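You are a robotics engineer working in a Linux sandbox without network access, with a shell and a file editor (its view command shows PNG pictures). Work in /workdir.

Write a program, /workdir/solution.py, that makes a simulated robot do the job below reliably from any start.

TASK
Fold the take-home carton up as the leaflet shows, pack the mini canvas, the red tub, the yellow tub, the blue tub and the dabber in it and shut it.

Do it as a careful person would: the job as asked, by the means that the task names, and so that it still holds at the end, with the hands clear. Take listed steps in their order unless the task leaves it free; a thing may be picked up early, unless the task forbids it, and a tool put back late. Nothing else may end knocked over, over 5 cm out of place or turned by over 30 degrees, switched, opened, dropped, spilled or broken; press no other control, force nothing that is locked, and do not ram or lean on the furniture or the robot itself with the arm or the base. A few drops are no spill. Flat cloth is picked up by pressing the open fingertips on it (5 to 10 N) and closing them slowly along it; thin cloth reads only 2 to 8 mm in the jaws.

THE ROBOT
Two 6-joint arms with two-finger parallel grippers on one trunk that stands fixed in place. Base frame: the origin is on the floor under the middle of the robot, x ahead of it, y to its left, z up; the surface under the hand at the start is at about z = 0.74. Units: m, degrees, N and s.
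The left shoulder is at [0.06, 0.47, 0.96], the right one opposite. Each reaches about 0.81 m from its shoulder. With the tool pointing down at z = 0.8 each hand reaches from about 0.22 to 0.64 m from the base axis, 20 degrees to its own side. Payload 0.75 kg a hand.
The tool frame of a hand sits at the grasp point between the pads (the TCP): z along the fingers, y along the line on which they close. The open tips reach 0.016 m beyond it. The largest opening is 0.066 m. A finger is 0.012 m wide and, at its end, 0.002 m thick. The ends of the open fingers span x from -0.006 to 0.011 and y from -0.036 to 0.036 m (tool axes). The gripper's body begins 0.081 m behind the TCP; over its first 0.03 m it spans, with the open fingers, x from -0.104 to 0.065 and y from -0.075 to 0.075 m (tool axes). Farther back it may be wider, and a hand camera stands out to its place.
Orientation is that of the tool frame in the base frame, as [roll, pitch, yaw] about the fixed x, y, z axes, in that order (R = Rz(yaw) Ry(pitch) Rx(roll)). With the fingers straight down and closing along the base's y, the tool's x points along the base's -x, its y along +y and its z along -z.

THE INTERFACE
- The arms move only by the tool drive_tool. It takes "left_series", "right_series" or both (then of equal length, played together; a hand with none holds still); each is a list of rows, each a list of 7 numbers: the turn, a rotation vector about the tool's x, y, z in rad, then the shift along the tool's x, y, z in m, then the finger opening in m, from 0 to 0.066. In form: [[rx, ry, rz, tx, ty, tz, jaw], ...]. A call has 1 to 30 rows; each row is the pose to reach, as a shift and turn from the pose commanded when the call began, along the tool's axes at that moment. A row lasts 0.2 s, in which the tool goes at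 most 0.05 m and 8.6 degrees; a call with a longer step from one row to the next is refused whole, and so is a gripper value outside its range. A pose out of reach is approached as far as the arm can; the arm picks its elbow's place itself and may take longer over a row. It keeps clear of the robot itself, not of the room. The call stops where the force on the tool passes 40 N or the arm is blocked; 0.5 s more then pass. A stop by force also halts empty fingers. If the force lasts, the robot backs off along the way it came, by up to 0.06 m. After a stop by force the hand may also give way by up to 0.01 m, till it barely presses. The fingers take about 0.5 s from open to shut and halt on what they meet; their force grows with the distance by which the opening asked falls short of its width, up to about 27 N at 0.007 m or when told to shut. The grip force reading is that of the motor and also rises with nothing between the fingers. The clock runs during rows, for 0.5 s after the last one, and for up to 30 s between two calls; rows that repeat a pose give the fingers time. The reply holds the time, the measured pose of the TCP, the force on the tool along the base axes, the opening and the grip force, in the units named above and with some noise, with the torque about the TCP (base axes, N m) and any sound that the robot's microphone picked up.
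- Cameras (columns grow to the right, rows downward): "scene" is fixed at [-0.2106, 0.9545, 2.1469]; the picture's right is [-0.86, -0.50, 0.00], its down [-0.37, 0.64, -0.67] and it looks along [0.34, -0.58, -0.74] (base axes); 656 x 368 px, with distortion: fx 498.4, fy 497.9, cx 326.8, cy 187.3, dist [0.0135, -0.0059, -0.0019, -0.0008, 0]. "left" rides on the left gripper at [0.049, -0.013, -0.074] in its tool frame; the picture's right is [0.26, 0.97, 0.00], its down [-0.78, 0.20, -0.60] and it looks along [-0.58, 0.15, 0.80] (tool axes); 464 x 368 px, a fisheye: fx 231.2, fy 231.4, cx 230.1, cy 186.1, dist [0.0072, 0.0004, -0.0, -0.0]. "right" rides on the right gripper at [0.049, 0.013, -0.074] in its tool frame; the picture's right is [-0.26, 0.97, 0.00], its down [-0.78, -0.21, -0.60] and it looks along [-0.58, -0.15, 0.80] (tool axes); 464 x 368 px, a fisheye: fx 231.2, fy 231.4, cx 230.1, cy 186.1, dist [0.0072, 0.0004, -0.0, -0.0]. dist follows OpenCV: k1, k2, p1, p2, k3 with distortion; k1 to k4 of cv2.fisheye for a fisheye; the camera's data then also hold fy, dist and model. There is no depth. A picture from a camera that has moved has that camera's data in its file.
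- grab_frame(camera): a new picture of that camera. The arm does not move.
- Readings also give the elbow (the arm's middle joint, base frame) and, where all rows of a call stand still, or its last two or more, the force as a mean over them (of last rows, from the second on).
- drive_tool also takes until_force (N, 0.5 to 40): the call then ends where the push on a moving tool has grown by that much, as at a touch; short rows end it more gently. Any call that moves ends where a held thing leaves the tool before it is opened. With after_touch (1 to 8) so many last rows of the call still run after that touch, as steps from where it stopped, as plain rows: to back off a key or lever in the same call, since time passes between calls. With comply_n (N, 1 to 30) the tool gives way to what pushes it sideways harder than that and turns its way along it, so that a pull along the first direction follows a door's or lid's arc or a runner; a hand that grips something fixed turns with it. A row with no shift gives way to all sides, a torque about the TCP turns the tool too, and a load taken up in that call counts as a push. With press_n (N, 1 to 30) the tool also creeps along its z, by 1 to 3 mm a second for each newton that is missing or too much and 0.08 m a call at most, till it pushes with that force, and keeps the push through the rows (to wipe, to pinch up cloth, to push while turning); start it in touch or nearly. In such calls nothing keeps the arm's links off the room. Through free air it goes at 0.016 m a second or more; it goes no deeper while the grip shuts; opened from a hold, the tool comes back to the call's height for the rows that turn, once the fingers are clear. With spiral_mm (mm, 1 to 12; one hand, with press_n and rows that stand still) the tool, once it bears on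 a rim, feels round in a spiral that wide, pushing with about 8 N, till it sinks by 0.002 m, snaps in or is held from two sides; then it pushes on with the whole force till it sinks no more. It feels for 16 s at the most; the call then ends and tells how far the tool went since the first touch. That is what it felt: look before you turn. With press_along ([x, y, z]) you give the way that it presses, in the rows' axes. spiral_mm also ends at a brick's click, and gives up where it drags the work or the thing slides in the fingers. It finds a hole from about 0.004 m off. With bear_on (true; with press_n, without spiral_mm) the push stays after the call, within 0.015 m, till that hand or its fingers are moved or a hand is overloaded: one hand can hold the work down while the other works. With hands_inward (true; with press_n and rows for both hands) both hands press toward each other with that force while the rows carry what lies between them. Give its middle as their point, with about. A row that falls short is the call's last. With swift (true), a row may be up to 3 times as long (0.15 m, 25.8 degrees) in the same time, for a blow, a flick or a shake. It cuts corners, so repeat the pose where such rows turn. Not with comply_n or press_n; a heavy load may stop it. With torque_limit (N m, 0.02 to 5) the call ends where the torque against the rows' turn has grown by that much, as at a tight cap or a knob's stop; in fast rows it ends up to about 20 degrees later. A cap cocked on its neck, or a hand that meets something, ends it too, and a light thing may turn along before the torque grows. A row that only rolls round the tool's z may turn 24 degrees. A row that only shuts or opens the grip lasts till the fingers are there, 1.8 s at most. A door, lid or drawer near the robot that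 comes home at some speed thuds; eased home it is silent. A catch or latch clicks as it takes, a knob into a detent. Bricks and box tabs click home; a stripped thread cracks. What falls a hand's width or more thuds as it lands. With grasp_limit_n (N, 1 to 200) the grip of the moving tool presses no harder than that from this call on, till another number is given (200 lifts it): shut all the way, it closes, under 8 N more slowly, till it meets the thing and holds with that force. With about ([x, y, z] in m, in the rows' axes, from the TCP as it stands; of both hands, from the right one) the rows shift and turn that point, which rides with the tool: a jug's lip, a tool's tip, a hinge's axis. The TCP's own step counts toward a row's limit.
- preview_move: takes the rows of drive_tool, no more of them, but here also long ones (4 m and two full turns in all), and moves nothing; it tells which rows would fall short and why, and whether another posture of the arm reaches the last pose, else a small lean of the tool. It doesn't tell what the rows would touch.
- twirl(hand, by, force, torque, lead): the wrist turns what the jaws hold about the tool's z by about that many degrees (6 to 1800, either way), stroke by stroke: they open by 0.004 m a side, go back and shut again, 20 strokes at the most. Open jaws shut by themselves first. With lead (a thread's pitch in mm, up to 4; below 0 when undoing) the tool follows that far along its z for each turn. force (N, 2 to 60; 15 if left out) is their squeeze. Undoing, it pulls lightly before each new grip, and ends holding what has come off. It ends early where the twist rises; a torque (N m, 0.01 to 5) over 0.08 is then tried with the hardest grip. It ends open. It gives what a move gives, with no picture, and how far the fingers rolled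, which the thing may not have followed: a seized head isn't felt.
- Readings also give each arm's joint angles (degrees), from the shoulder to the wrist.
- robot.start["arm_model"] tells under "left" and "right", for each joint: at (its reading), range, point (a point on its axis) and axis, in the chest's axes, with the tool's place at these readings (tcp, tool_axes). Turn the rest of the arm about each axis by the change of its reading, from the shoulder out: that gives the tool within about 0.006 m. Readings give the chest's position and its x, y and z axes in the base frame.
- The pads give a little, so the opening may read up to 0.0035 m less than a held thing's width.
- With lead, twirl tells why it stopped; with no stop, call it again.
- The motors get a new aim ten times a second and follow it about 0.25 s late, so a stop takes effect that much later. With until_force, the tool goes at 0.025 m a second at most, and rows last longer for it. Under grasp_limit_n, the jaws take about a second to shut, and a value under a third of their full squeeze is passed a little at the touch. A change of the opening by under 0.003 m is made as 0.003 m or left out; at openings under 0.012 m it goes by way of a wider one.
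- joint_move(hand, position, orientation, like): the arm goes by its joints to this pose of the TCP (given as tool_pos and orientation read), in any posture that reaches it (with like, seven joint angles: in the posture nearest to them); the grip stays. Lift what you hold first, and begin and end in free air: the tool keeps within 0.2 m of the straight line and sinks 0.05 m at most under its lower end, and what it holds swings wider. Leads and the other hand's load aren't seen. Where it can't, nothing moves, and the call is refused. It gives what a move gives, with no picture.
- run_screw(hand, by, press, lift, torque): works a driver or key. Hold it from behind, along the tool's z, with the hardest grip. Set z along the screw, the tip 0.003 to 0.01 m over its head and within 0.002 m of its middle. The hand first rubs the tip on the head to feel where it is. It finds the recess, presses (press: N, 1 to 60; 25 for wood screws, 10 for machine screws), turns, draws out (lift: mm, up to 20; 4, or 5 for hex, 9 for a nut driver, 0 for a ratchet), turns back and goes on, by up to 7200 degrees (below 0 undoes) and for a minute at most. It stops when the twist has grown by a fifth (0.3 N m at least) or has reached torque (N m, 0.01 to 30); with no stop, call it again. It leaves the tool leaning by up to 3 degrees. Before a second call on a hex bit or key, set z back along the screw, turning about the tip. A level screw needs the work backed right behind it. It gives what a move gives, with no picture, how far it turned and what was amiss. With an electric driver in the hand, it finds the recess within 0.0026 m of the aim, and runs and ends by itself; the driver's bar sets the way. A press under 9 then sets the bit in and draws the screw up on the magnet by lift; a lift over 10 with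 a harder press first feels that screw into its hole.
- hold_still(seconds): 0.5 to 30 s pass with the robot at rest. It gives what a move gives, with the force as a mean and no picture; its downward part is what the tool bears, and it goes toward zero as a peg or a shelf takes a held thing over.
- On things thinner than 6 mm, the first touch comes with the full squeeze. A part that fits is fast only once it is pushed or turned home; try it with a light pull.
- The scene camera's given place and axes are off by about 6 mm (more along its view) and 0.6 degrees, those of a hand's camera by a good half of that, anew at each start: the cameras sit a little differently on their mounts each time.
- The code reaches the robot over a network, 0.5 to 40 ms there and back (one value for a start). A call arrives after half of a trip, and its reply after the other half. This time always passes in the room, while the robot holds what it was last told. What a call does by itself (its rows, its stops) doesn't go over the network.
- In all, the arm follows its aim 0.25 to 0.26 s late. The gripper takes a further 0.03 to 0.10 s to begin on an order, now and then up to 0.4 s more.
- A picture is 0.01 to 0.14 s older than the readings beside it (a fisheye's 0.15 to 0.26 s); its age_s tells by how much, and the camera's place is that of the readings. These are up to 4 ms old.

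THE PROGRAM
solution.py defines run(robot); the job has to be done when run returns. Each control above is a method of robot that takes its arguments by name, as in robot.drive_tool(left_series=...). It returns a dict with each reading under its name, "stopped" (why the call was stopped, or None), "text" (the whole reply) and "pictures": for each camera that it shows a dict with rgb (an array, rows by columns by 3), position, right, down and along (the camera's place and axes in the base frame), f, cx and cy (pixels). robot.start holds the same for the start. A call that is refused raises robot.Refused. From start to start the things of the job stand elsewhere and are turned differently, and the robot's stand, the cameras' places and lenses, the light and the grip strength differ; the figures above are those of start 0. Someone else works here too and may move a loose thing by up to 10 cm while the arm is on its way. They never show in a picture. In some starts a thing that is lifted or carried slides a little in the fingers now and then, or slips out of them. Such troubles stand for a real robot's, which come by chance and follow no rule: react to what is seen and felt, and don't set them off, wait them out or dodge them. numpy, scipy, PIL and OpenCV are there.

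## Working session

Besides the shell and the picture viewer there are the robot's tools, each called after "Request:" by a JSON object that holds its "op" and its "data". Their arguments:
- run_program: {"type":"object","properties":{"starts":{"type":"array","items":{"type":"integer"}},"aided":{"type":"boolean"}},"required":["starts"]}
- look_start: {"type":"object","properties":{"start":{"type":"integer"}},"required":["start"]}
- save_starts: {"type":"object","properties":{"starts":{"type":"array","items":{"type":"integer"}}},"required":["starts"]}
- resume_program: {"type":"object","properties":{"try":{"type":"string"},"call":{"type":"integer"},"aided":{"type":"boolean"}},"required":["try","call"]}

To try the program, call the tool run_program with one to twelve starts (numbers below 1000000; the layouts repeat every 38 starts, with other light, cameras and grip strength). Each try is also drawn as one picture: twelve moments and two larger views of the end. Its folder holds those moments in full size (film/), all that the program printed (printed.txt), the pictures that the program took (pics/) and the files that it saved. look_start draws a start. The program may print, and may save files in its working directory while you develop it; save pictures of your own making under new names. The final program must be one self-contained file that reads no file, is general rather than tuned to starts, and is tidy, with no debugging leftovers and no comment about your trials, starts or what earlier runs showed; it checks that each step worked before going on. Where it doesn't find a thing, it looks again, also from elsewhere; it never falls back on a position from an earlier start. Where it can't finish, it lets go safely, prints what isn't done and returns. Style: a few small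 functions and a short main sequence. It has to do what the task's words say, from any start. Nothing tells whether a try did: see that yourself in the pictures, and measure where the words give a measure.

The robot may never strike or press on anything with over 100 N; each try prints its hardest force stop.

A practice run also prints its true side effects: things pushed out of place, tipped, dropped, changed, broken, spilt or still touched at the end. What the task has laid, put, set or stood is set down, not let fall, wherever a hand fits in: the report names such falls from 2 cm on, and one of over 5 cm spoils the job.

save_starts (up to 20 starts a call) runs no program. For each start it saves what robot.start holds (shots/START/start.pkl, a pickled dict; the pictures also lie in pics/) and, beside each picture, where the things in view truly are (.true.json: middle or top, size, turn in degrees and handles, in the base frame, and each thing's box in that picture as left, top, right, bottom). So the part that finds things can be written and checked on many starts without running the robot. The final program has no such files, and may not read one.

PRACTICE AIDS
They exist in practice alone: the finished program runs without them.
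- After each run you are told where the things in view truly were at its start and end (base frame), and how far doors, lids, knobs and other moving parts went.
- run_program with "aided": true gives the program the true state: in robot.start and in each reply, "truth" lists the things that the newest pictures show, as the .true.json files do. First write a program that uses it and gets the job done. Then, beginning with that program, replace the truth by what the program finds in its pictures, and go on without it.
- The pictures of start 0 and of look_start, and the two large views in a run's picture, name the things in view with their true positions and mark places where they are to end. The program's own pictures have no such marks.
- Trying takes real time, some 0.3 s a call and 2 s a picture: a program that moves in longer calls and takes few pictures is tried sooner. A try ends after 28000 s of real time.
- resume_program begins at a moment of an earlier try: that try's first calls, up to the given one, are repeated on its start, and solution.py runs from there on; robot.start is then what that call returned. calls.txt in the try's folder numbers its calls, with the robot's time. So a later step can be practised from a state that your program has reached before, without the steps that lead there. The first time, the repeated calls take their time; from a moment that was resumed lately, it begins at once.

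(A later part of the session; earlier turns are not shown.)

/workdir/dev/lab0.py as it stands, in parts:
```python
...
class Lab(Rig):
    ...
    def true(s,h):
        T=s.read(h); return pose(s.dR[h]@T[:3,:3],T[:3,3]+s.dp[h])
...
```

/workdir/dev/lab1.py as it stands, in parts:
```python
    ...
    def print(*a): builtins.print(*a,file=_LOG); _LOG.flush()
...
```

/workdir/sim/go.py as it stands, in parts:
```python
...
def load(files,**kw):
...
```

```bash
cd /workdir; cat dev/lab1.py; cat b.sh r.sh f.sh; cat sim/go.py sim/batch.py sim/states.py
```

```text
import builtins, pickle
np.set_printoptions(suppress=True,linewidth=200)
SIM=globals().get('SIM')
if not SIM:
    _LOG=open('log.txt','w')
    def print(*a): builtins.print(*a,file=_LOG); _LOG.flush()
NICE={'left side':'sideL','right side':'sideR','left front ear':'fearL','right front ear':'fearR','left back ear':'bearL','right back ear':'bearR','front wall':'front','wall top':'top','inner wall':'inner','back wall':'back','lid':'lid','lid flap':'flap','left lid wing':'wingL','right lid wing':'wingR'}
class Lab(Rig):
    def __init__(s,robot):
        s.truth={}; s.log=[]; s.moves=[]; s.fresh=set(); super().__init__(robot); s.note(robot.start)
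        t=s.truth['carton']; s.belief=Belief(pose(rot(Z,t['yaw']),[*t['centre'][:2],TABLE_Z])); s.aid()
    def note(s,r):
        if r.get('truth'): s.fresh=set()
        for t in r.get('truth') or []:
            n=t['name'].replace('take-home ','').replace('carton ',''); n=NICE.get(n,n); s.truth[n]=t; s.fresh.add(n)
    def take(s,r):
        super().take(r); s.note(r)
        extra=[l for l in r['text'].split('\n') if l and not l.startswith(('left_','right_','clock','chest','stops so far','left joints','right joints'))]
        if extra or r['stopped']:
            m=' '.join(extra or [r['stopped']]).replace(', approached as far as the arm can','').replace('(the readings are from after the stop)','').replace('the commanded pose is now the measured one','')[:150]; key=''.join(c for c in m if c.isalpha())
            if key!=s.__dict__.get('moan'): print('   !!',s.robot.n,m)
            s.moan=key
    def aid(s,sd=1.):
        """Takes the carton's place and angles from the truth."""
        B=s.belief
        if 'carton' in s.fresh:
            t=s.truth['carton']; B.C0=pose(rot(Z,t['yaw']),[*t['centre'][:2],TABLE_Z]); k=np.radians(t['tilt']+.15)
            for i,d in enumerate([k,k,.006,.0005,.0005,k*.08]): B.reset(i,0,d)
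        for n in HINGES:
            if n in s.fresh: B.expect(n,s.truth[n]['now'],sd)
    def see(s,h,tag='',aid=True):
        if aid and not SIM: s.note(s.robot.grab_frame(camera=h)) if False else None
        if aid: s.aid()
        before=pickle.dumps(s.belief); pic,share,found=s.look(h); a=s.arm[h]
        if aid and found>.5: pass
        if not SIM: s.log.append(dict(tag=tag,cam=h,pic=pic,read=a.read,q=a.q,mount=s.mount[h],truth={n:s.truth[n] for n in s.fresh},belief=before,n=s.robot.n)); pickle.dump(s.log.pop(),open('log.pkl','ab'))
        J=Belief.arm_jacobian(h,a.q); e=J@s.belief.x[Belief.ARM[h]]
        msg=f' see {h} {tag} {found:.2f} err {np.degrees(e[:3]).round(1)} {(e[3:]*1000).round(1)}'
        if SIM: msg+=f' off by {((apply(inv(s.belief.carton())@s.tool(h),TIP)-apply(inv(SIM.body("base"))@SIM.body(h),TIP))*1000).round(1)}'
        print(msg)
    def pick(s,*opts):
        s.rng=s.__dict__.get('rng') or np.random.default_rng(int(s.mount['left'][0,3]*1e7)); return [o[s.rng.integers(len(o))] for o in opts]
    def snap(s,cam,tag=''):
        r=s.robot.grab_frame(camera=cam); s.note(r)
        if not SIM: s.log.append(dict(tag=tag,cam=cam,pic=r['pictures'][cam],truth={n:s.truth[n] for n in s.fresh},n=s.robot.n,**(dict(read=s.arm[cam].read,q=s.arm[cam].q,mount=s.mount[cam]) if cam in HANDS else {}))); pickle.dump(s.log.pop(),open('log.pkl','ab'))
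    def state(s,tag,*hands,view=None):
        t=s.truth['carton']; C=pose(rot(Z,t['yaw']),[*t['centre'][:2],TABLE_Z]); out=f"#{s.robot.n} {tag} t={s.last['clock']:.1f}"
        said=s.__dict__.setdefault('said',{})
        for h in hands:
            a=s.arm[h]
            if h!=hands[0]: out+=f' | hold {np.linalg.norm(a.force):.0f}'; continue
            out+=f" | {h[0]} {(apply(inv(C)@s.tool(h),TIP)*1000).round(0)} e{(C[:3,:3].T@(a.read-a.goal)[:3,3]*1000).round(0)} F{(C[:3,:3].T@a.force).round(0)} gap {a.gap*1000:.1f}/{a.grip:.0f}"
        out+=' | '+' '.join(f"{n}={s.truth[n]['now']:.0f}" for n in HINGES if n in s.fresh and abs(s.truth[n]['now']-said.get(n,0))>1.6)+f" | {t['centre']} {t['yaw']} {t['tilt']}"
        said.update({n:s.truth[n]['now'] for n in HINGES if n in s.fresh and abs(s.truth[n]['now']-said.get(n,0))>1.6})
        print(out.replace('. ',' ').replace('.]',']').replace('  ',' ').replace('[ ','['))
        if SIM:
            print('      ',' '.join(w for w in SIM.touch().split() if not (len(hands)>1 and w.startswith(hands[1][0]+':') and ('>base' in w or '>lid' in w))),*[f'q{h[0]}{s.arm[h].q.round(0).astype(int).tolist()}' for h in hands if abs(s.arm[h].q[4])<15 or s.arm[h].q[1]>64 or abs(s.arm[h].q[[3,5]]).max()>165],SIM.hits or ''); SIM.hits={}
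            if view is not False and not OPT.get('noview'): SIM.view(**{**VIEW,**OPT.get('view',{}),**(view or {})},tag=tag)
VIEW=dict(az=-100,el=15,width=.45)
class Counted:
    """Counts calls and keeps the rig's state before each, for resuming."""
    def __init__(s,robot,n=0): s._r=robot; s.n=n; s.start=robot.start; s.Refused=robot.Refused; s.rig=None; s.states={}
    def keep(s):
        if s.rig: s.states[s.n]=pickle.dumps(_plain(s.rig))
    def save(s): pickle.dump(s.states,open('states.pkl','wb'))
    def __getattr__(s,name):
        def call(**kw):
            s.n+=1; return getattr(s._r,name)(**kw)
        return call
def _plain(g):
    d={k:v for k,v in g.__dict__.items() if k not in('robot','log','arm','belief','last')}
    d['last']={k:v for k,v in g.last.items() if k!='pictures'}; d['arm']={h:a.__dict__ for h,a in g.arm.items()}
    d['belief']={k:v for k,v in g.belief.__dict__.items() if k not in('debug','fit')}
    return d
Belief.__reduce__=lambda s:(dict,([(k,v) for k,v in s.__dict__.items() if k not in('debug','fit')],))
def _revive(cls,d): o=cls.__new__(cls); o.__dict__.update(d); return o
def mark(g,tag):
    g.robot.keep(); print(f'== mark {g.robot.n} {tag}')
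    if not SIM: g.robot.save()
def run(robot):
    st=globals().get('RESUME'); r=Counted(robot,st[0] if st else 0)
    if st and st[1]:
        d=pickle.loads(st[1]); g=_revive(Lab,d); g.arm={h:_revive(Arm,a) for h,a in d['arm'].items()}; g.belief=_revive(Belief,d['belief']); g.robot=r; g.log=[]
    elif st:
        g=Lab.__new__(Lab); g.truth={}; g.log=[]; g.fresh=set(); g.robot=r; g.arm={h:Arm(h,robot.start) for h in HANDS}; g.last=robot.start; g.mount={h:np.array(m) for h,m in st[2].items()}
        g.note(r.grab_frame(camera='scene')); g.belief=Belief(np.eye(4)); g.aid()
    else: g=Lab(r)
    r.rig=g
    try: main(g)
    except Exception:
        import traceback; print(traceback.format_exc())
    mark(g,'end'); return g
#!/bin/bash
cd /workdir/dev; cat geo1.py cam0.py model0.py kin0.py track0.py rig2.py lab1.py "$@" > ../solution.py; echo 'OPT={}' >> ../solution.py; python3 -m py_compile ../solution.py
#!/bin/bash
# r.sh try call files...
T=$1; N=$2; shift 2; /workdir/b.sh "$@"
python3 - <<PY
import pickle,glob
S=pickle.load(open(sorted(glob.glob('/workdir/runs/$T*'))[0]+'/states.pkl','rb'))
open('/workdir/solution.py','a').write('\nRESUME=($N,%r)\n'%S[$N])
PY
#!/bin/bash
grep -v -e '^ see' -e '^  *[lr]:' -e '^ *$' -e ' lay t' -e 'back t' "$@" | cut -c1-165
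"""python3 sim/go.py file.py ['kw=..'] : runs main() of dev/file in the local model"""
import sys,time as _t; sys.path.insert(0,'/workdir/sim')
from sim import *
from states import *
PARTS=('geo1','cam0','model0','kin0','track0','rig2')
def load(files,**kw):
    ns={}; fold=kw.pop('fold',None); opts=kw.pop('opts',{})
    s=Sim(**kw)
    if fold: s.setfold(fold); s.wait(.1)
    s.start=s.reply(None); s.start['pictures']={h:s.picture(h) for h in HANDS}; ns['SIM']=s; ns['OPT']=opts
    for f in [*PARTS,'lab1',*files]:
        fn='/workdir/dev/'+f.replace('.py','')+'.py'; exec(compile(open(fn).read(),fn,'exec'),ns)
    class T:
        sleep=staticmethod(s.wait)
    ns['time']=T
    return s,ns
if __name__=='__main__':
    kw=eval('dict(%s)'%(sys.argv[2] if len(sys.argv)>2 else '')); cols=kw.pop('cols',4); t=_t.time()
    s,ns=load(sys.argv[1].split(','),**kw); ns['run'](s)
    if s.frames: s.sheet(cols)
    print('wall',round(_t.time()-t,1),'peak',round(s.peak))
"""python3 sim/batch.py files 'base kw' 'var1' 'var2' ... ; prints lines matching GREP for each"""
import sys,io,os,re,contextlib,time; sys.path.insert(0,'/workdir/sim')
os.environ['OMP_NUM_THREADS']=os.environ['OPENBLAS_NUM_THREADS']='1'
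from multiprocessing import Pool
from go import *
import cv2; cv2.setNumThreads(1)
def one(a):
    k,var=a; kw={**eval('dict(%s)'%sys.argv[2]),**eval('dict(%s)'%var)}; kw.pop('cols',0); out=io.StringIO()
    opts=dict(kw.pop('opts',{}),**kw.pop('o',{}),noview=1)
    with contextlib.redirect_stdout(out):
        s,ns=load(sys.argv[1].split(','),opts=opts,**kw); ns['run'](s)
    open(f'/workdir/scratch/batch{k}.txt','w').write(out.getvalue())
    C=s.body('base'); pat=os.environ.get('GREP','^[A-Z]{3}|Error|!!')
    lines=[l[:int(os.environ.get('W',150))] for l in out.getvalue().split('\n') if re.search(pat,l)]
    return f'--{k} {var}: t={s.d.time:.0f} at {C[:2,3].round(3)} {np.degrees(np.arctan2(C[1,0],C[0,0])):.0f} peak {s.peak:.0f} '+' '.join(f'{n}={a:.0f}' for n,a in s.ang().items() if abs(a)>1.5)+''.join('\n   '+l for l in lines)
if __name__=='__main__':
    with Pool(2) as p:
        for r in p.imap(one,list(enumerate(sys.argv[3:]))): print(r,flush=True)
EARS=dict(sideL=75,sideR=75,fearL=98,fearR=98,bearL=98,bearR=98)
EARS2=dict(sideL=66,sideR=66,fearL=85,fearR=85,bearL=85,bearR=85)
def E(S,e=85,**k): return dict(sideL=S,sideR=S,fearL=e,fearR=e,bearL=e,bearR=e,**k)
def TRAY(**k): return dict(sideL=89,sideR=89,fearL=89,fearR=89,bearL=89,bearR=89,front=90,top=90,inner=90,**k)
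def PRE(**k): return dict(sideL=88,sideR=89,fearL=85,fearR=86,bearL=85,bearR=85,front=14,**k)
def CAM(S=94,e=-40,**k): return dict(sideL=S,sideR=S,fearL=e,fearR=e,bearL=e,bearR=e,**k)
```

```bash
cd /workdir; cat sim/sim.py
```

```text
"""Local stand-in for the robot and the carton (development only)."""
import mujoco, numpy as np, cv2, copy, pickle
from scipy.spatial.transform import Rotation as Rot, Slerp
import types
K=types.ModuleType('K')
for f in ('core0','cam0','model0','kin0'): exec(open('/workdir/dev/'+f+'.py').read(),K.__dict__)
pose,inv,apply,rot,HANDS=K.pose,K.inv,K.apply,K.rot,K.HANDS
S=lambda a:' '.join('%.6g'%x for x in np.ravel(a))
def quat(R): return Rot.from_matrix(R).as_quat()[[3,0,1,2]]
NAME={'sideL':'left side','sideR':'right side','fearL':'left front ear','fearR':'right front ear','bearL':'left back ear','bearR':'right back ear','front':'front wall','top':'wall top','inner':'inner wall','back':'back wall','lid':'lid','flap':'lid flap','wingL':'left lid wing','wingR':'right lid wing'}
LEN={'side':187,'fear':43,'bear':43,'fron':187,'top':180,'inne':180,'back':184,'lid':173,'flap':163,'wing':171}
DEF=dict(mu_f=.9,mu_t=.45,mu_c=.5,M0=.15,ear=1,limit=172,neg=-100,lid_latch=0,setk=.52,kp=[58,175,150,60,37,10.4],fr=[.2,2.6,1.3,.6,.25,.13],sag=.76,off=0.,edge=.28,C=(.40,-.08,0.),seed=0,items=None,boards=None)
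LIM=np.array([[-175,175],[-104,70],[2,178],[-175,175],[-105,126],[-175,175]])
def xml(P):
    A=[];B=[];act=[];eq=[];ex=[]
    for s,n in((1,'p'),(-1,'m')):
        v=[(x,s*y,z) for z,xs,ys in((16,(-1.2,8.6),(0,2.2)),(-60,(-27.5,24.5),(7,33))) for x in xs for y in ys]
        A.append(f'<mesh name="f{n}" vertex="{S(np.array(v)/1000)}"/>')
    for h in HANDS:
        ct,ca=(2,1|4|8) if h=='left' else (4,1|2|8)
        def g(name,body,rgb='.25 .25 .28',mu=.5): return f'<geom name="{h}:{name}" {body} contype="{ct}" conaffinity="{ca}" rgba="{rgb} 1" priority="2" friction="{mu} .002 .0001" mass="0"/>'
        def box(name,x,y,z,rgb='.3 .3 .33'):
            b=np.array([x,y,z])/1000; return g(name,f'type="box" pos="{S(b.mean(1))}" size="{S(abs(b[:,1]-b[:,0])/2)}"',rgb)
        I=lambda m,p='0 0 0',i=1e-3:f'<inertial pos="{p}" mass="{m}" diaginertia="{i} {i} {i}"/>'
        def J(i,ax): return f'<joint name="{h}{i}" axis="{ax}" damping="{P["kp"][i]*.1}" armature="{[.1,.395,.383,.14,.02,.01][i]}" frictionloss="{P["fr"][i]}" solreffriction=".004 1" solimpfriction=".99 .999 .001"/>'
        col='.45 .2 .2' if h=='right' else '.2 .25 .5'
        fing=''.join(f'<body name="{h}f{n}" gravcomp="1">{I(.05,i=1e-5)}<joint name="{h}f{n}" type="slide" axis="0 {s} 0" range="-.0005 .0331" armature=".2" damping="150"/>{g("finger"+n,f"""type="mesh" mesh="f{n}" """,col,P["mu_f"])}{box("root"+n,(-25,22),(s*7,s*30),(-81,-60))}</body>' for s,n in((1,'p'),(-1,'m')))
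        B.append(f'''<body pos="{S(K.SHOULDER[h])}" gravcomp="1">{I(.5)}{J(0,"0 0 1")}
<body gravcomp="1">{I(.8,".02 0 .2",.007)}{J(1,"0 1 0")}{g("upper",'type="capsule" size=".028" fromto="0 0 0 0 0 .3"')}
<body pos=".06 0 .3" gravcomp="1">{I(.3,".1 0 0")}{J(2,"0 1 0")}{g("fore",'type="capsule" size=".028" fromto="0 0 0 .3 0 0"')}
<body pos=".2 0 0" gravcomp="1">{I(.4,".05 0 0")}{J(3,"1 0 0")}
<body pos=".1 0 0" gravcomp="1">{I(.12,".04 0 0",1e-4)}{J(4,"0 1 0")}
<body gravcomp="1">{I(.6,".1 0 0")}{J(5,"1 0 0")}
<body name="{h}" pos="{K.HAND} 0 0" quat="{S(quat(K.TOOL))}">
{box("rail",(-20,20),(-75,75),(-103,-81))}{box("motor",(-35,15),(-16,16),(-140,-95))}{box("housing",(-104,-45),(-28,28),(-142,-98))}{box("fisheye",(20,65),(-28,28),(-99,-76),".1 .4 .1")}
{g("wrist",'type="capsule" size=".03" fromto="0 0 -.14 0 0 -.2"')}{fing}</body></body></body></body></body></body></body>''')
        act+= [f'<position joint="{h}{i}" kp="{P["kp"][i]}"/>' for i in range(6)]+[f'<position joint="{h}fp" kp="15400" forcelimited="true" forcerange="-54 54"/>']
        eq.append(f'<joint joint1="{h}fp" joint2="{h}fm" solref=".004 1" solimp=".999 .9999 .001"/>')
    def panel(n):
        par,hp,ax,o=K.PANELS[n]
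        box=lambda a,b,c,d:np.array([(a,c),(b,c),(b,d),(a,d)])/1000
        if n=='inner': polys=[np.array([(-89.7,-151.5),(89.7,-151.5),(86.6,-196.1),(-86.6,-196.1)])/1000]+[box(-67,-35,-200.9,-190),box(35,67,-200.9,-190)]
        elif n=='base': polys=[box(-91.5,91.5,-87.3,96.5),box(-91.5,91.5,-96.5,-92.1),box(-32,32,-92.1,-87.3),box(-91.5,-69.5,-92.1,-87.3),box(69.5,91.5,-92.1,-87.3)]
        else: polys=[o]
        t=f'<body name="{n}" '+(f'pos="{P["C"][0]} {P["C"][1]} .74" quat="{S(quat(rot([0,0,1],P["C"][2])))}"><freejoint name="base"/>' if par is None else
           f'><joint name="{n}" pos="{S(hp)}" axis="{S(ax)}" range="{P["neg"]} {100 if n in("top","inner") and P.get("stiff_top") else P["limit"]}" armature="3e-5" damping=".004" stiffness="1" frictionloss="{.012*LEN[n[:4]]/187}" solreflimit=".004 1" solimplimit=".99 .999 .001"/>')
        for k,o in enumerate(polys):
            A.append(f'<mesh name="{n}{k}" vertex="{S([(x,y,z) for x,y in o for z in (0,K.CARD)])}"/>')
            shape=f'type="box" pos="{S(o.mean(0))} {K.CARD/2}" size="{S(np.ptp(o,axis=0)/2)} {K.CARD/2}"' if n=='base' or n=='inner' and k else f'type="mesh" mesh="{n}{k}"'
            t+=f'<geom name="{n}{"."*k}" {shape} density="170" contype="1" conaffinity="15" rgba=".95 .93 .88 1" friction="{P["mu_c"]} .002 .0001"/>'
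        return t+''.join(panel(c) for c,p in K.PANELS.items() if p[0]==n)+'</body>'
    B.append(panel('base'))
    for a,b in(('front','inner'),('base','top')): ex.append(f'<exclude body1="{a}" body2="{b}"/>')
    for name,(x,y,yaw) in (P['items'] or {}).items():
        sh='type="cylinder" size=".018 .01"' if 'tub' in name else 'type="box" size=".035 .025 .008"' if 'canvas' in name else 'type="box" size=".045 .0085 .0085"'
        B.append(f'<body name="{name}" pos="{x} {y} .7565" quat="{S(quat(rot([0,0,1],yaw)))}"><freejoint/><geom name="{name}" {sh} mass=".02" contype="1" conaffinity="15" rgba=".8 .5 .1 1" friction=".5"/></body>')
    W=''.join(f'<geom name="board{k}" type="box" size=".045 .12 .003" pos="{x} {y} .743" quat="{S(quat(rot([0,0,1],yaw)))}" contype="8" conaffinity="7" rgba=".5 .3 .15 1"/>' for k,(x,y,yaw) in enumerate(P['boards'] or []))
    return f'''<mujoco><option timestep=".002" cone="elliptic" impratio="10" integrator="implicitfast" noslip_iterations="0"><flag multiccd="enable"/></option>
<default><geom solref=".008 1" solimp=".995 .999 .0005" condim="3"/></default><asset>{"".join(A)}</asset><worldbody>
<geom name="table" type="box" pos="{P["edge"]+.5} 0 .72" size=".5 .8 .02" contype="8" conaffinity="7" priority="1" friction="{P["mu_t"]} .002 .0001" rgba=".5 .65 .58 1"/>
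<geom name="platform" type="box" pos="0 0 .79" size=".18 .6 .04" contype="8" conaffinity="7" rgba=".35 .35 .35 1"/>{W}
{"".join(B)}</worldbody><contact>{"".join(ex)}</contact><equality>{"".join(eq)}</equality><actuator>{"".join(act)}</actuator></mujoco>'''
class Refused(Exception): pass
class Sim:
    Refused=Refused; is_sim=True
    def __init__(s,**kw):
        s.P=P={**DEF,**kw}; s.m=m=mujoco.MjModel.from_xml_string(xml(P)); s.d=d=mujoco.MjData(m)
        s.rng=np.random.default_rng(P['seed'])
        s.off={h:s.rng.normal(size=6)*[.35,.35,.5,1.2,1.2,1.2]*P['off'] for h in HANDS}
        s.qa={h:m.joint(h+'0').qposadr[0] for h in HANDS}; s.va={h:m.joint(h+'0').dofadr[0] for h in HANDS}; s.ua={'left':0,'right':7}
        s.names=[n for n in K.PANELS if n!='base']; s.ca=np.array([m.joint(n).qposadr[0] for n in s.names]); s.cj=np.array([m.joint(n).id for n in s.names])
        s.My=np.array([P['M0']*LEN[n[:4]]/187*(P['ear'] if 'ear' in n else 1) for n in s.names])
        s.hi=np.full(14,14.); s.lo=np.full(14,-14.); s.rest=np.zeros(14); s.latched=False
        s.cmd={};s.q={};s.jaw={};s.limit={h:27. for h in HANDS}
        for h,p in(('left',[.33,.11,.98]),('right',[.40,-.23,.98])): s.place(h,pose(K.down(),p),.066)
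        s.queue=[]; s.hits={}; s.frames=[]; s.watch=None; s.peak=0
        s.crease(); mujoco.mj_forward(m,d); s.wait(.1); s.start=s.reply(None)
    def place(s,h,T,jaw):
        q=K.solve(h,T)[0]; s.cmd[h]=T; s.q[h]=q; s.jaw[h]=jaw; a=s.qa[h]
        s.d.qpos[a:a+6]=s.mj(h,q); s.d.qpos[a+6:a+8]=jaw/2; s.d.ctrl[s.ua[h]:s.ua[h]+7]=[*s.mj(h,q),jaw/2]; s.queue=[]
    def setfold(s,ang):
        for n,a in ang.items():
            i=s.names.index(n); s.d.qpos[s.ca[i]]=np.radians(a); s.rest[i]=min(a,46) if a==90 else a
            if a>0: s.hi[i]=s.rest[i]/.6+14
            else: s.lo[i]=a/.6-14
        s.crease(); mujoco.mj_forward(s.m,s.d)
    def mj(s,h,q): return np.radians(q+s.off[h]-[0,0,90,0,0,0])
    def joints(s,h): return np.degrees(s.d.qpos[s.qa[h]:s.qa[h]+6])-s.off[h]+[0,0,90,0,0,0]
    def ang(s): return dict(zip(s.names,np.degrees(s.d.qpos[s.ca])))
    def crease(s):
        th=np.degrees(s.d.qpos[s.ca]); s.hi=np.maximum(s.hi,th); s.lo=np.minimum(s.lo,th)
        up=.6*(th-14); dn=.6*(th+14)
        s.rest=np.where(th>s.rest,np.maximum(s.rest,np.where(th>14,up,th-14)),np.minimum(s.rest,np.where(th<-14,dn,th+28-14*(th<0))))
        span=np.where(th>s.rest,np.maximum(14,np.maximum(th-s.rest,np.where(s.rest>0,s.rest/.6+14-s.rest,14))),np.maximum(14,np.maximum(s.rest-th,np.where(s.rest<0,-s.rest/.6+14+s.rest,28))))
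        stiff=s.My/np.radians(span); rest=s.rest.copy()
        i=[s.names.index(n) for n in('front','top','inner')]
        if not s.latched and abs(th[i[0]]-90)<6 and abs(th[i].sum()-270)<3 and th[i[0]]+th[i[1]]>170: s.latched=True; s.click=True
        if s.latched: rest[i]=90; stiff[i]=[10,3,3]
        s.m.jnt_stiffness[s.cj]=stiff; s.m.qpos_spring[s.ca]=np.radians(rest)
    def body(s,n): b=s.d.body(n); return pose(b.xmat.reshape(3,3),b.xpos)
    def wrench(s,h):
        q=s.joints(h); T,P,A=K.chain(h,q); J=np.vstack([np.cross(A,T[:3,3]-P).T,A.T]); u=s.ua[h]
        tau=s.d.actuator_force[u:u+6]+s.d.qfrc_applied[s.va[h]:s.va[h]+6]*.5-np.array(s.P['kp'])*.1*s.d.qvel[s.va[h]:s.va[h]+6]
        W=np.diag([1,1,1,.02,.02,.02]); Jt=J.T@W
        return -W@np.linalg.solve(Jt.T@Jt+2e-3*np.eye(6),Jt.T@tau)
    def contacts(s):
        out={}; f=np.zeros(6)
        for i,c in enumerate(s.d.contact):
            mujoco.mj_contactForce(s.m,s.d,i,f); a,b=s.m.geom(c.geom1).name.rstrip('.'),s.m.geom(c.geom2).name.rstrip('.')
            F=c.frame.reshape(3,3).T@f[:3]
            if ':' in b and ':' not in a: a,b,F=b,a,-F
            out[a,b]=out.get((a,b),0)+F
        return out
    def touch(s):
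        R=s.body('base')[:3,:3]
        return ' '.join(f'{a[0]+a[a.index(":"):] if ":" in a else a}>{b}{(R.T@F).round(0).astype(int).tolist()}'.replace(', ',',').replace('finger','') for (a,b),F in s.contacts().items() if np.linalg.norm(F)>.6 and 'table' not in (a,b) or (':' in a and np.linalg.norm(F)>.6))
    def tick(s):
        """0.02 s"""
        s.queue.append({h:np.r_[s.mj(h,s.q[h]),s.jaw[h]/2-(.004 if s.jaw[h]<=0 else 0)] for h in HANDS})
        if len(s.queue)>7:
            c=s.queue.pop(0)
            for h in HANDS:
                u=s.ua[h]; s.d.ctrl[u:u+7]=c[h]; s.m.actuator_forcerange[u+6]=[-2*s.limit[h]-.1,54]
                s.d.qfrc_applied[s.va[h]+1]=s.P['sag']
        for k in range(2): s.crease(); mujoco.mj_step(s.m,s.d,5)
        s.n=getattr(s,'n',0)+1
        if s.n%5==0:
            for (a,b),F in s.contacts().items():
                if ':' in a and ('finger' not in a or ':' in b or b=='platform'): s.hits[a,b]=max(s.hits.get((a,b),0),round(np.linalg.norm(F),1))
            if s.watch: s.watch(s)
    def wait(s,t):
        for _ in range(round(t/.02)): s.tick()
    def truth(s):
        C=s.body('base'); out=[dict(name='take-home carton',centre=apply(C,[0,0,.0014]).round(3).tolist(),yaw=round(float(np.degrees(np.arctan2(C[1,0],C[0,0])))),tilt=round(float(np.degrees(np.arccos(min(1,C[2,2]))))))]
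        return out+[dict(name='take-home carton '+NAME[n],now=round(float(a),1)) for n,a in s.ang().items()]
    def reply(s,stopped,text=''):
        r=dict(stopped=stopped,text=text,clock=round(s.d.time,2),pictures={},truth=s.truth())
        if getattr(s,'click',False): r['text']+='\nsound: a click'; s.click=False
        for h in HANDS:
            q=s.joints(h); T=K.chain(h,q)[0]; w=s.wrench(h); a=s.qa[h]; qq=q*([-1,1,1,-1,1,-1] if h=='left' else 1)
            r.update({h+'_tool_pos':T[:3,3].round(4).tolist(),h+'_orientation':Rot.from_matrix(T[:3,:3]).as_euler('xyz',degrees=True).round(1).tolist(),h+'_wrist_force':w[:3].round(1).tolist(),h+'_ft_torque':w[3:].round(2).tolist(),
              h+'_finger_gap':round(max(0,s.d.qpos[a+6]+s.d.qpos[a+7]),4),h+'_grasp_force':round(max(0,-s.d.actuator_force[s.ua[h]+6]/2),1),h+'_joint angles':np.insert(qq,2,0).round(1).tolist()})
        return r
    def ik(s,h,T):
        q,L=K.solve(h,T,s.q[h]); bad=(q<LIM[:,0])|(q>LIM[:,1])
        if L>.604: return None,'too far'
        if bad.any(): return None,f'joint {bad.argmax()} at its end {q.round(0)}'
        if abs(q-s.q[h]).max()>25: return None,f'posture {s.q[h].round(0)} {q.round(0)}'
        return q,''
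    def drive_tool(s,left_series=None,right_series=None,until_force=None,grasp_limit_n=None,swift=False,**kw):
        assert not kw,kw
        ser={h:np.array(x) for h,x in(('left',left_series),('right',right_series)) if x is not None}; n=len(next(iter(ser.values())))
        if not 1<=n<=30 or any(len(x)!=n for x in ser.values()): raise Refused('rows')
        path={h:[s.cmd[h]]+[s.cmd[h]@pose(Rot.from_rotvec(r[:3]).as_matrix(),r[3:6]) for r in x] for h,x in ser.items()}
        k=3 if swift else 1
        for h,P in path.items():
            if (ser[h][:,6]<0).any() or (ser[h][:,6]>.066).any(): raise Refused('jaw')
            for a,b in zip(P,P[1:]):
                D=inv(a)@b; rv=np.degrees(Rot.from_matrix(D[:3,:3]).as_rotvec())
                if np.linalg.norm(D[:3,3])>.05*k or np.linalg.norm(rv)>(24 if np.linalg.norm(rv[:2])<.01 else 8.6*k): raise Refused(f'long step {D[:3,3]} {rv}')
            if grasp_limit_n: s.limit[h]=min(27.,grasp_limit_n)
        F0={h:s.wrench(h)[:3] for h in ser}; stopped=None; text=''
        for i in range(n):
            D={h:inv(P[i])@P[i+1] for h,P in path.items()}; steps=10
            if until_force: steps=max(10,int(max(np.linalg.norm(x[:3,3]) for x in D.values())/.025/.02))
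            j0=dict(s.jaw); rv={h:Rot.from_matrix(x[:3,:3]).as_rotvec() for h,x in D.items()}
            for t in np.arange(1,steps+1)/steps:
                for h in ser:
                    T=path[h][i]@pose(Rot.from_rotvec(rv[h]*t).as_matrix(),D[h][:3,3]*t); q,why=s.ik(h,T)
                    if q is None:
                        text=text or f'{h} hand out of reach: row {i+1} {why}'
                        q=s.q[h]+np.clip(np.clip(K.solve(h,T,s.q[h])[0],LIM[:,0],LIM[:,1])-s.q[h],-3,3)
                    s.q[h]=q; s.cmd[h]=T; s.jaw[h]=ser[h][i,6]
                s.tick()
                if s.n%2==0:
                    for h in ser:
                        F=s.wrench(h)[:3]; d=path[h][i+1][:3,3]-path[h][i][:3,3]; s.peak=max(s.peak,np.linalg.norm(F))
                        if np.linalg.norm(F)>40 and np.linalg.norm(F)>np.linalg.norm(F0[h]): stopped='force'
                        if until_force and np.linalg.norm(d)>1e-6 and -(F-F0[h])@d/np.linalg.norm(d)>until_force: stopped='touch'
                if stopped: break
            if stopped: break
            if all(np.allclose(x,np.eye(4),atol=1e-7) for x in D.values()) and any(j0[h]!=s.jaw[h] for h in ser): s.wait(.4)
        if stopped:
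            for h in ser: s.q[h]=s.joints(h); s.cmd[h]=K.chain(h,s.q[h])[0]
        s.wait(.5); return s.reply(stopped,text)
    def hold_still(s,seconds): s.wait(seconds); return s.reply(None)
    def picture(s,h):
        if not hasattr(Sim,'PIC'):
            Sim.PIC=pickle.load(open('/workdir/shots/3/start.pkl','rb'))['pictures']; x,y=np.meshgrid(np.arange(464),np.arange(368))
            Sim.RAY={k:K.Cam(Sim.PIC[k]).ray(np.c_[x.ravel(),y.ravel()]) for k in HANDS}
        sg=1 if h=='left' else -1
        M=pose(Rot.from_matrix(np.array([[.26*sg,.97,0],[-.78,.205*sg,-.6],[-.58,.15*sg,.8]]).T).as_matrix(),[.049,-.013*sg,-.074])
        E=s.body(h)@M; rays=Sim.RAY[h]@E[:3,:3].T; gid,dist,nrm=s.cast(E[:3,3],rays,(h+':fisheye',h+':rail','platform'))
        im=s.m.geom_rgba[gid,:3].copy(); im[gid<0]=.6
        for i in np.unique(gid[gid>=0]):
            n=s.m.geom(i).name; j=np.flatnonzero(gid==i)
            if ':' in n: im[j]=.17
            n=n.rstrip('.')
            if n in K.PANELS:
                F=s.body(n); p=apply(inv(F),E[:3,3]+rays[j]*dist[j,None]); im[j[abs(nrm[j]@F[:3,2])<.5]]=[.4,.3,.2]
                if n!='base':
                    _,hp,ax,_=K.PANELS[n]; im[j[abs((p-hp)@np.cross(ax,[0,0,1]))<.001]]*=.88
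        im=(im*(.6+.38*abs(nrm@K.unit([.3,.2,.9])))[:,None]).reshape(368,464,3)*255
        im=(cv2.GaussianBlur(im,(0,0),.8)+s.rng.normal(size=im.shape)*2).clip(0,255).astype(np.uint8)
        E=K.chain(h,s.joints(h))[0]@M
        return dict(Sim.PIC[h],rgb=im,position=E[:3,3],right=E[:3,0],down=E[:3,1],along=E[:3,2])
    def grab_frame(s,camera): return dict(s.reply(None),pictures={camera:s.picture(camera)})
    def state(s):
        keep={k:copy.deepcopy(v) for k,v in s.__dict__.items() if k not in('m','d','watch','frames')}
        return keep,s.d.qpos.copy(),s.d.qvel.copy(),s.d.ctrl.copy(),s.d.time
    def restore(s,st):
        s.__dict__.update(copy.deepcopy(st[0])); s.d.qpos[:],s.d.qvel[:],s.d.ctrl[:],s.d.time=st[1:]; s.crease(); mujoco.mj_forward(s.m,s.d)
    def hulls(s):
        from scipy.spatial import ConvexHull
        H=[]; ring=np.c_[np.cos(np.arange(12)*np.pi/6),np.sin(np.arange(12)*np.pi/6)]
        for i in range(s.m.ngeom):
            t,z=s.m.geom_type[i],s.m.geom_size[i]
            if t==7: k=s.m.geom_dataid[i]; v=s.m.mesh_vert[s.m.mesh_vertadr[k]:][:s.m.mesh_vertnum[k]]
            elif t==6: v=np.array([(a,b,c) for a in(-1,1) for b in(-1,1) for c in(-1,1)])*z
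            else: v=np.array([(*(r*z[0]*k),e*(z[1]+(z[0]*l if t==3 else 0))) for r in ring for e in(-1,1) for k,l in(((1,0),(.6,.8)) if t==3 else((1,0),))])
            H.append(np.unique(ConvexHull(v).equations.round(6),axis=0))
        return H
    def cast(s,eye,rays,hide=('platform',)):
        if not hasattr(Sim,'H') or len(Sim.H)!=s.m.ngeom: Sim.H=s.hulls()
        n=len(rays); gid=np.full(n,-1); dist=np.full(n,9.); nrm=np.zeros((n,3))
        for i,E in enumerate(Sim.H):
            if any(k in s.m.geom(i).name for k in hide): continue
            c=s.d.geom_xpos[i]-eye; R=s.d.geom_xmat[i].reshape(3,3); b=rays@c
            j=np.flatnonzero(c@c-b*b<s.m.geom_rbound[i]**2); N=E[:,:3]@R.T
            den=rays[j]@N.T; den[den==0]=1e-12; t=(N@c-E[:,3])/den
            tin=np.where(den<0,t,-9); k=tin.argmax(1); tin=tin.max(1); ok=(tin<np.where(den>0,t,9).min(1))&(tin>0)&(tin<dist[j])
            j=j[ok]; gid[j]=i; dist[j]=tin[ok]; nrm[j]=N[k[ok]]
        return gid,dist,nrm
    def view(s,az=200,el=30,at=(0,0,30),width=.5,size=(320,240),tag=''):
        C=s.body('base'); c=C[:3,3]+np.array(at)/1000; d=-rot([0,0,1],az)@rot([0,1,0],-el)@[1,0,0]
        r=K.unit(np.cross(d,[0,0,1])); dn=np.cross(d,r); W,H=size; D=1.2
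        x,y=np.meshgrid(np.arange(W)-W/2,np.arange(H)-H/2); rays=d*D+(x[...,None]*r+y[...,None]*dn)*width/W
        rays=(rays/np.linalg.norm(rays,axis=-1,keepdims=True)).reshape(-1,3)
        gid,dist,nrm=s.cast(c-d*D,rays,('platform','upper'))
        im=(s.m.geom_rgba[gid,:3]*(.55+.3*abs(nrm@K.unit([.3,.5,.8]))+.25*abs(nrm@d))[:,None]).clip(0,1); im[gid<0]=.85
        im=im.reshape(H,W,3); G=gid.reshape(H,W); e=(G!=np.roll(G,1,0))|(G!=np.roll(G,1,1)); im[e]*=.55
        im=np.ascontiguousarray((im[...,::-1]*255).astype(np.uint8)); cv2.putText(im,tag,(3,12),0,.42,(0,0,200),1)
        s.frames.append(im); return im
    def sheet(s,cols=4,fn='/workdir/scratch/a.png'):
        ims=list(s.frames)
        while len(ims)%cols: ims.append(ims[0]*0)
        cv2.imwrite(fn,np.vstack([np.hstack(ims[i:i+cols]) for i in range(0,len(ims),cols)]))
if __name__=='__main__':
    import time; t=time.time(); s=Sim(); print(time.time()-t, s.m.body_subtreemass[s.m.body('base').id]); t=time.time(); s.wait(2); print(time.time()-t)
    print(s.reply(None)); t=time.time(); s.view(width=.9); s.setfold({n:90 for n in s.names if n not in('lid',)}); s.view(az=-60,width=.9); print(time.time()-t); s.wait(1); print(s.ang(),s.touch()); s.view(az=-60); s.sheet(3)
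```

```bash
cd /workdir; cat dev/j1.py; cat scratch/reg.py | head -80; cat scratch/rd.py
```

```text
def retreat(rig):
    """Lets go and lifts both hands after a step has gone wrong."""
    for _ in range(3):
        try:
            jaw = {h: max(a.jaw, 0.025 * (a.gap > 0.0015)) for h, a in rig.arm.items()}
            for a in rig.arm.values(): a.restart()
            return rig.drive({h: [(raised(rig.tool(h), mm), jaw[h], STILL) for mm in (0, 0, 15, max(15, 1000 * (0.87 - rig.tool(h)[2, 3])))] for h in HANDS})
        except Upset: pass

def place(g, spot, tol=.02):
    for _ in range(2):
        C = g.belief.carton()
        if np.hypot(*(C[:2, 3] - spot)) < tol and abs(C[1, 0]) < .12: break
        (carry if max(g.belief.angles()[n] for n in ('sideL', 'sideR')) > 55 else slide)(g, pose(np.eye(3), [*spot, TABLE_Z])); g.aid(); mark(g, 'placed')

#                hand, along, (holder's along, inside), top
FLAPS = dict(sideR=('right', [-60, -40], ([40, 20, 60, 0], 91), 148), sideL=('right', [-40, -60, -20], ([40, 20, 60, 0], 91), 148),
             wingR=('left', [255, 270, 235], ([180, 200, 160], 100), 168), wingL=('left', [255, 270, 235], ([180, 200, 160], 100), 168),
             flap=('left', [0, -30, 30], ([0, -20, 20], 145), 168))

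def start_flap(g, name):
    f, sh = g.pick((4.5, 6.5), (.2, .7))
    if name == 'sideR': tip_up(g, name, 'sideL', 'right', [-30, -50, -10], (name, [75, 55], -16), 37, sh, f)
    if name == 'sideL': rock(g, name, 'sideR', 'right', [-55, -35], (name, [75, 55], -16))
    if name == 'wingL': tip_up(g, name, 'wingR', 'left', [270, 250, 290], (name, [185, 200], -14), 37, sh, f)
    if name == 'wingR': rock(g, name, 'wingL', 'left', [275, 255], (name, [185, 200], -14))
    if name == 'flap': rock(g, name, 'wingL', 'right', [210, 230], (name, [0, 20, -20], -18), 35, 0)

def stand(g, name, tried):
    hand, alongs, hold, top = FLAPS[name]; angle = g.belief.angles()[name]
    if angle < 2.5 and tried % 4 < 3: start_flap(g, name)
    elif angle < 38: scoop(g, name, hand, alongs, (name, hold[0], hold[1] + 12))
    else: lay(g, name, hand, alongs, top, (name, *hold))

def main(g):
    A = lambda n: g.belief.angles()[n]
    def do(tag, done, op, at, tries=3, tol=.025):
        for k in range(tries):
            if done() or tag in g.done: break
            try: place(g, at, tol); op(k)
            except Upset as why: print('UPSET', tag, why); retreat(g); g.snap('right'); g.aid(); g.snap('left')
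            g.aid(); mark(g, tag)
        assert done() or tag in g.done, tag
        g.done.add(tag); print('DONE', tag, g.last['clock'])
        if OPT.get('upto') == tag: raise KeyboardInterrupt
    TRAY, LID, SHUT = (.40, -.09), (.385, -.17), (.385, -.08)
    try:
        if not hasattr(g, 'done'): 
            g.done = set()
            for x, y, z in ((.28, .2, 1.02), (.32, .40, .98)):
                g.swing({h: pose(aim(-Z, Y), [x, y * k, z]) for h, k in (('left', 1), ('right', -1))}); time.sleep(.3)
                for c in HANDS if SIM else (*HANDS, 'scene'): g.snap(c, 'survey')
            g.swing(PARK)
        if A('inner') < 75:
            for n in ('sideR', 'sideL'): do(n, lambda: A(n) > 80, lambda k: stand(g, n, k), TRAY, 8, .018)
            for n in ('fearR', 'fearL', 'bearR', 'bearL'): do(n, lambda: A(n) > 65, lambda k: fold_ear(g, n, 'right' if n[0] == 'f' else 'left'), TRAY)
            do('lip', lambda: A('front') > 6, lambda k: rock(g, 'front', 'sideL', 'left', [45, 20], ('front', [0, 20, -20], -22), 38, .4), TRAY)
            OPT['log'] = 1
            do('front', lambda: A('inner') > 75 and A('top') > 78, lambda k: roll_front(g, 'right'), (.41, -.10), 3, .03)
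        OPT['log'] = OPT.get('wl', 0)
        for n in ('wingL', 'wingR', 'flap'): do(n, lambda: A(n) > 76, lambda k: stand(g, n, k), LID, 8)
        OPT['log'] = 1
        do('back', lambda: A('back') > 30, lambda k: raise_back(g, lift_lid(g)), SHUT, 2)
        shut(g); mark(g, 'shut')
        g.robot.hold_still(seconds=3); g.swing(PARK); SIM or g.snap('scene'); g.snap('left'); g.snap('right'); g.state('end', 'left')
    except KeyboardInterrupt: pass
exec(open('/workdir/scratch/tk.py').read().split("if __name__")[0]); exec(open('/workdir/dev/eye1.py').read()); exec(open('/workdir/dev/rig2.py').read())
import types
N=types.ModuleType('N')
for f in sorted(glob.glob('/workdir/src/0[1-6]*.py')): exec(compile(open(f).read(),f,'exec'),N.__dict__)
print(len(E_POINT),len(N.EDGE_POINT),all(np.allclose(a,b) for n in PANELS for a,b in zip(PANELS[n][1:],N.PANELS[n][1:])),[N.PANELS[n][0] for n in N.NAMES]==[PANELS[n][0] for n in NAMES])
print(np.abs(aim(-Z,X)-N.downward(X)).max())
for n in (0,3,7):
    st=pickle.load(open(f'/workdir/shots/{n}/start.pkl','rb'))
    for h in HANDS:
        a=Arm(h,st); c=Cam(st['pictures'][h]); M=fit_mount(c,inv(a.read)@c.T,a.gap); t=time.time(); C=N.Camera(st['pictures'][h],a.read,a.gap); print(abs(M-C.mount).max().round(6),round(time.time()-t,2),abs(N.solve(h,a.read)-solve(h,a.read)[0]).max().round(6),end=' | ')
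print()
def nview(e,gap):
    c=N.Camera.__new__(N.Camera); p=e['pic']; c.f=np.array([p['f'],p['fy']]); c.centre=np.array([p['cx'],p['cy']]); c.bend=[*np.asarray(p['dist'])[3::-1],1]; c.mount=e['mount']; c.tint=np.zeros(3)
    return N.View(p['rgb'],c,types.SimpleNamespace(hand=e['cam'],read=e['read'],q=e['q'],gap=gap))
for e in list(cases('032_start8'))[::9]:
    B=e['B']; B.shaken(.003,1); t=time.time(); v=view(e); t0=time.time(); O=B.fitted(v); t1=time.time()
    M=N.Belief(); M.start,M.x,M.P=B.C0,B.x.copy(),B.P.copy(); w=nview(e,gap_of(e)); t2=time.time(); M=M.fitted(w)
    print(e['tag'],round(O.share,3),round(M.share,3),abs(O.x-M.x).max().round(5),round(t1-t0,2),round(time.time()-t2,2))
S=pickle.load(open('/workdir/scratch/survey.pkl','rb')); L=[e for e in S[8] if e['cam']!='scene']
V=[View(e['pic'],e['cam'],e['read'],e['q'],.066,e['mount']) for e in L]; W=[nview(e,.066) for e in L]
for h in HANDS:
    t=table_tint([v for v in V if v.hand==h]); t2=N.table_tint([v for v in W if v.hand==h]); print(t,t2)
    for v,w in zip(V,W):
        if v.hand==h: v.tint=t; v.T=v.read@v.mount; w.camera.tint=t2
print(table_edge(V),N.table_edge(W))
for f,U,sh in ((find,V,SHAPES),(N.find,W,N.SHAPES)):
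    t=time.time(); r=f(U[:2],carton_shape({}),np.array([.43,-.1,.74]),.2,range(-48,49,4),.005); r2=f(U[3:],sh['dabber'],np.array([.48,-.41,.746]),.26,range(0,360,12),.0025); print(r[0],r[1][:2,3],r2[0],r2[1][:2,3],time.time()-t)
import pickle,glob
def rd(run):
    f=open(sorted(glob.glob(f'/workdir/runs/{run}*'))[0]+'/log.pkl','rb'); out=[]
    while True:
        try: x=pickle.load(f)
        except EOFError: return out
        out+=x if isinstance(x,list) else [x]
```

View /workdir/start0/pics/000_scene.png

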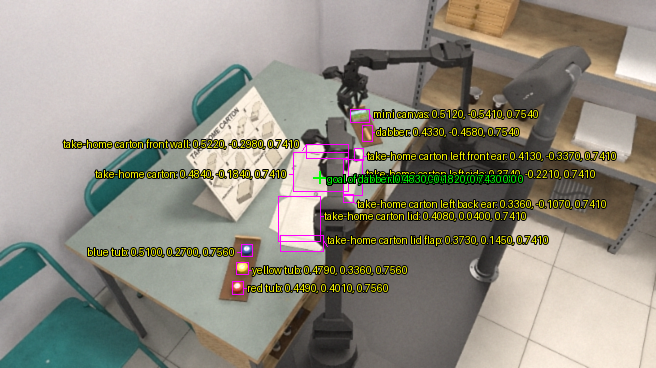

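```bash
cd /workdir; python3 - <<'E'
import json
for t in json.load(open('shots/0/pics/000_scene.true.json')) if False else []: print(t)
import glob
print(glob.glob('shots/0/pics/*'))
d=json.load(open(sorted(glob.glob('shots/0/pics/*scene*.true.json'))[0]))
for t in (d if isinstance(d,list) else d.get('things',d)): print(t)
E
ls runs | tail -30; cat runs/037*/printed.txt | head -5; ls runs/032_start8; tail -30 runs/032_start8/calls.txt | cut -c1-200
```

```text
['shots/0/pics/000_scene.png', 'shots/0/pics/000_left.json', 'shots/0/pics/000_left.png', 'shots/0/pics/000_scene.json', 'shots/0/pics/000_scene.true.json', 'shots/0/pics/000_right.true.json', 'shots/0/pics/000_right.png', 'shots/0/pics/000_left.true.json', 'shots/0/pics/000_right.json']
{'name': 'take-home carton', 'centre': [0.484, -0.184, 0.741], 'size': [0.183, 0.193, 0.003], 'yaw': 19.0, 'tilt': 0, 'foot_top_z': [0.74, 0.743], 'box': [293, 152, 348, 191]}
{'name': 'mini canvas', 'centre': [0.512, -0.541, 0.754], 'size': [0.07, 0.05, 0.016], 'yaw': -134.0, 'tilt': 0, 'foot_top_z': [0.746, 0.762], 'box': [350, 109, 369, 122]}
{'name': 'take-home carton inside', 'top': [0.483, -0.182, 0.743], 'size': [0.156, 0.156], 'yaw': 19.0}
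{'name': 'red tub', 'centre': [0.449, 0.401, 0.756], 'size': [0.036, 0.036, 0.02], 'yaw': -155.0, 'tilt': 0, 'foot_top_z': [0.746, 0.766], 'box': [232, 281, 243, 294]}
{'name': 'yellow tub', 'centre': [0.479, 0.336, 0.756], 'size': [0.036, 0.036, 0.02], 'yaw': -115.0, 'tilt': 0, 'foot_top_z': [0.746, 0.766], 'box': [236, 262, 248, 274]}
{'name': 'blue tub', 'centre': [0.51, 0.27, 0.756], 'size': [0.036, 0.036, 0.02], 'yaw': -75.0, 'tilt': 0, 'foot_top_z': [0.746, 0.766], 'box': [241, 244, 252, 256]}
{'name': 'dabber', 'centre': [0.433, -0.458, 0.754], 'size': [0.09, 0.017, 0.017], 'yaw': -44.0, 'tilt': 0, 'foot_top_z': [0.746, 0.763], 'box': [362, 125, 372, 141]}
{'name': 'take-home carton left side', 'centre': [0.374, -0.221, 0.741], 'moves': 'turns', 'axis': [-0.32, 0.95, 0.0], 'pivot': [0.397, -0.213, 0.741], 'now': 0.0, 'shut_open': [90.0, 0.0], 'box': [343, 159, 362, 195]}
{'name': 'take-home carton left front ear', 'centre': [0.413, -0.337, 0.741], 'handles': [[0.43, -0.355, 0.741]], 'moves': 'turns', 'axis': [-0.95, -0.32, 0.0], 'pivot': [0.403, -0.309, 0.741], 'now': -0.0, 'shut_open': [90.0, 0.0], 'box': [354, 148, 363, 160]}
{'name': 'take-home carton front wall', 'centre': [0.522, -0.298, 0.741], 'moves': 'turns', 'axis': [-0.95, -0.32, 0.0], 'pivot': [0.514, -0.275, 0.741], 'now': -0.0, 'shut_open': [90.0, 0.0], 'box': [306, 144, 348, 158]}
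{'name': 'take-home carton left lid wing', 'centre': [0.307, 0.01, 0.741], 'handles': [[0.291, 0.016, 0.741]], 'moves': 'turns', 'axis': [-0.32, 0.95, 0.0], 'pivot': [0.326, 0.013, 0.741], 'now': 0.0, 'shut_open': [90.0, 0.0]}
{'name': 'take-home carton wall top', 'centre': [0.531, -0.324, 0.741], 'moves': 'turns', 'axis': [-0.95, -0.32, 0.0], 'pivot': [0.53, -0.321, 0.741], 'now': -0.0, 'shut_open': [90.0, 0.0]}
{'name': 'take-home carton left back ear', 'centre': [0.336, -0.107, 0.741], 'handles': [[0.338, -0.084, 0.741]], 'moves': 'turns', 'axis': [0.95, 0.32, 0.0], 'pivot': [0.344, -0.132, 0.741], 'now': 0.0, 'shut_open': [90.0, 0.0], 'box': [343, 194, 353, 202]}
{'name': 'take-home carton inner wall', 'centre': [0.539, -0.35, 0.741], 'handles': [[0.544, -0.364, 0.741]], 'moves': 'turns', 'axis': [-0.95, -0.32, 0.0], 'pivot': [0.532, -0.327, 0.741], 'now': 0.0, 'shut_open': [90.0, 0.0]}
{'name': 'take-home carton lid flap', 'centre': [0.373, 0.145, 0.741], 'handles': [[0.369, 0.157, 0.741]], 'moves': 'turns', 'axis': [0.95, 0.32, 0.0], 'pivot': [0.379, 0.127, 0.741], 'now': 0.0, 'shut_open': [90.0, 0.0], 'box': [280, 235, 323, 251]}
{'name': 'take-home carton lid', 'centre': [0.408, 0.04, 0.741], 'moves': 'turns', 'axis': [0.95, 0.32, 0.0], 'pivot': [0.437, -0.047, 0.741], 'now': 0.0, 'shut_open': [90.0, 0.0], 'box': [278, 196, 320, 241]}
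028_start18
028_start8
029_start10
029_start11
029_start14
029_start15
029_start18
029_start8
030_start11
030_start15
030_start18
030_start8
031_start1
031_start10
031_start15
031_start18
031_start8
032_start1
032_start10
032_start11
032_start14
032_start15
032_start18
032_start8
032_start9
033_start8
034_start8
035_start8
036_start8
037_start8
calls.txt
film
film.png
log.pkl
log.txt
pics
printed.txt
solution.py
states.pkl
479 529.6 s drive_tool
480 529.9 s grab_frame
481 531.4 s drive_tool
482 532.1 s drive_tool
483 532.8 s drive_tool
484 534.9 s drive_tool
485 535.2 s grab_frame
486 537.0 s drive_tool
487 537.8 s drive_tool
488 540.8 s drive_tool
489 540.8 s grab_frame
490 544.5 s drive_tool
491 544.5 s grab_frame
492 546.1 s drive_tool
493 546.1 s grab_frame
494 546.4 s grab_frame
495 549.2 s drive_tool
496 549.4 s grab_frame
497 550.5 s drive_tool
498 551.2 s drive_tool
499 553.8 s drive_tool
500 553.8 s grab_frame
501 555.8 s drive_tool
502 555.8 s grab_frame
503 556.7 s drive_tool
504 556.8 s grab_frame
505 559.7 s drive_tool
506 559.7 s grab_frame
507 560.0 s grab_frame
508 561.7 s drive_tool
```

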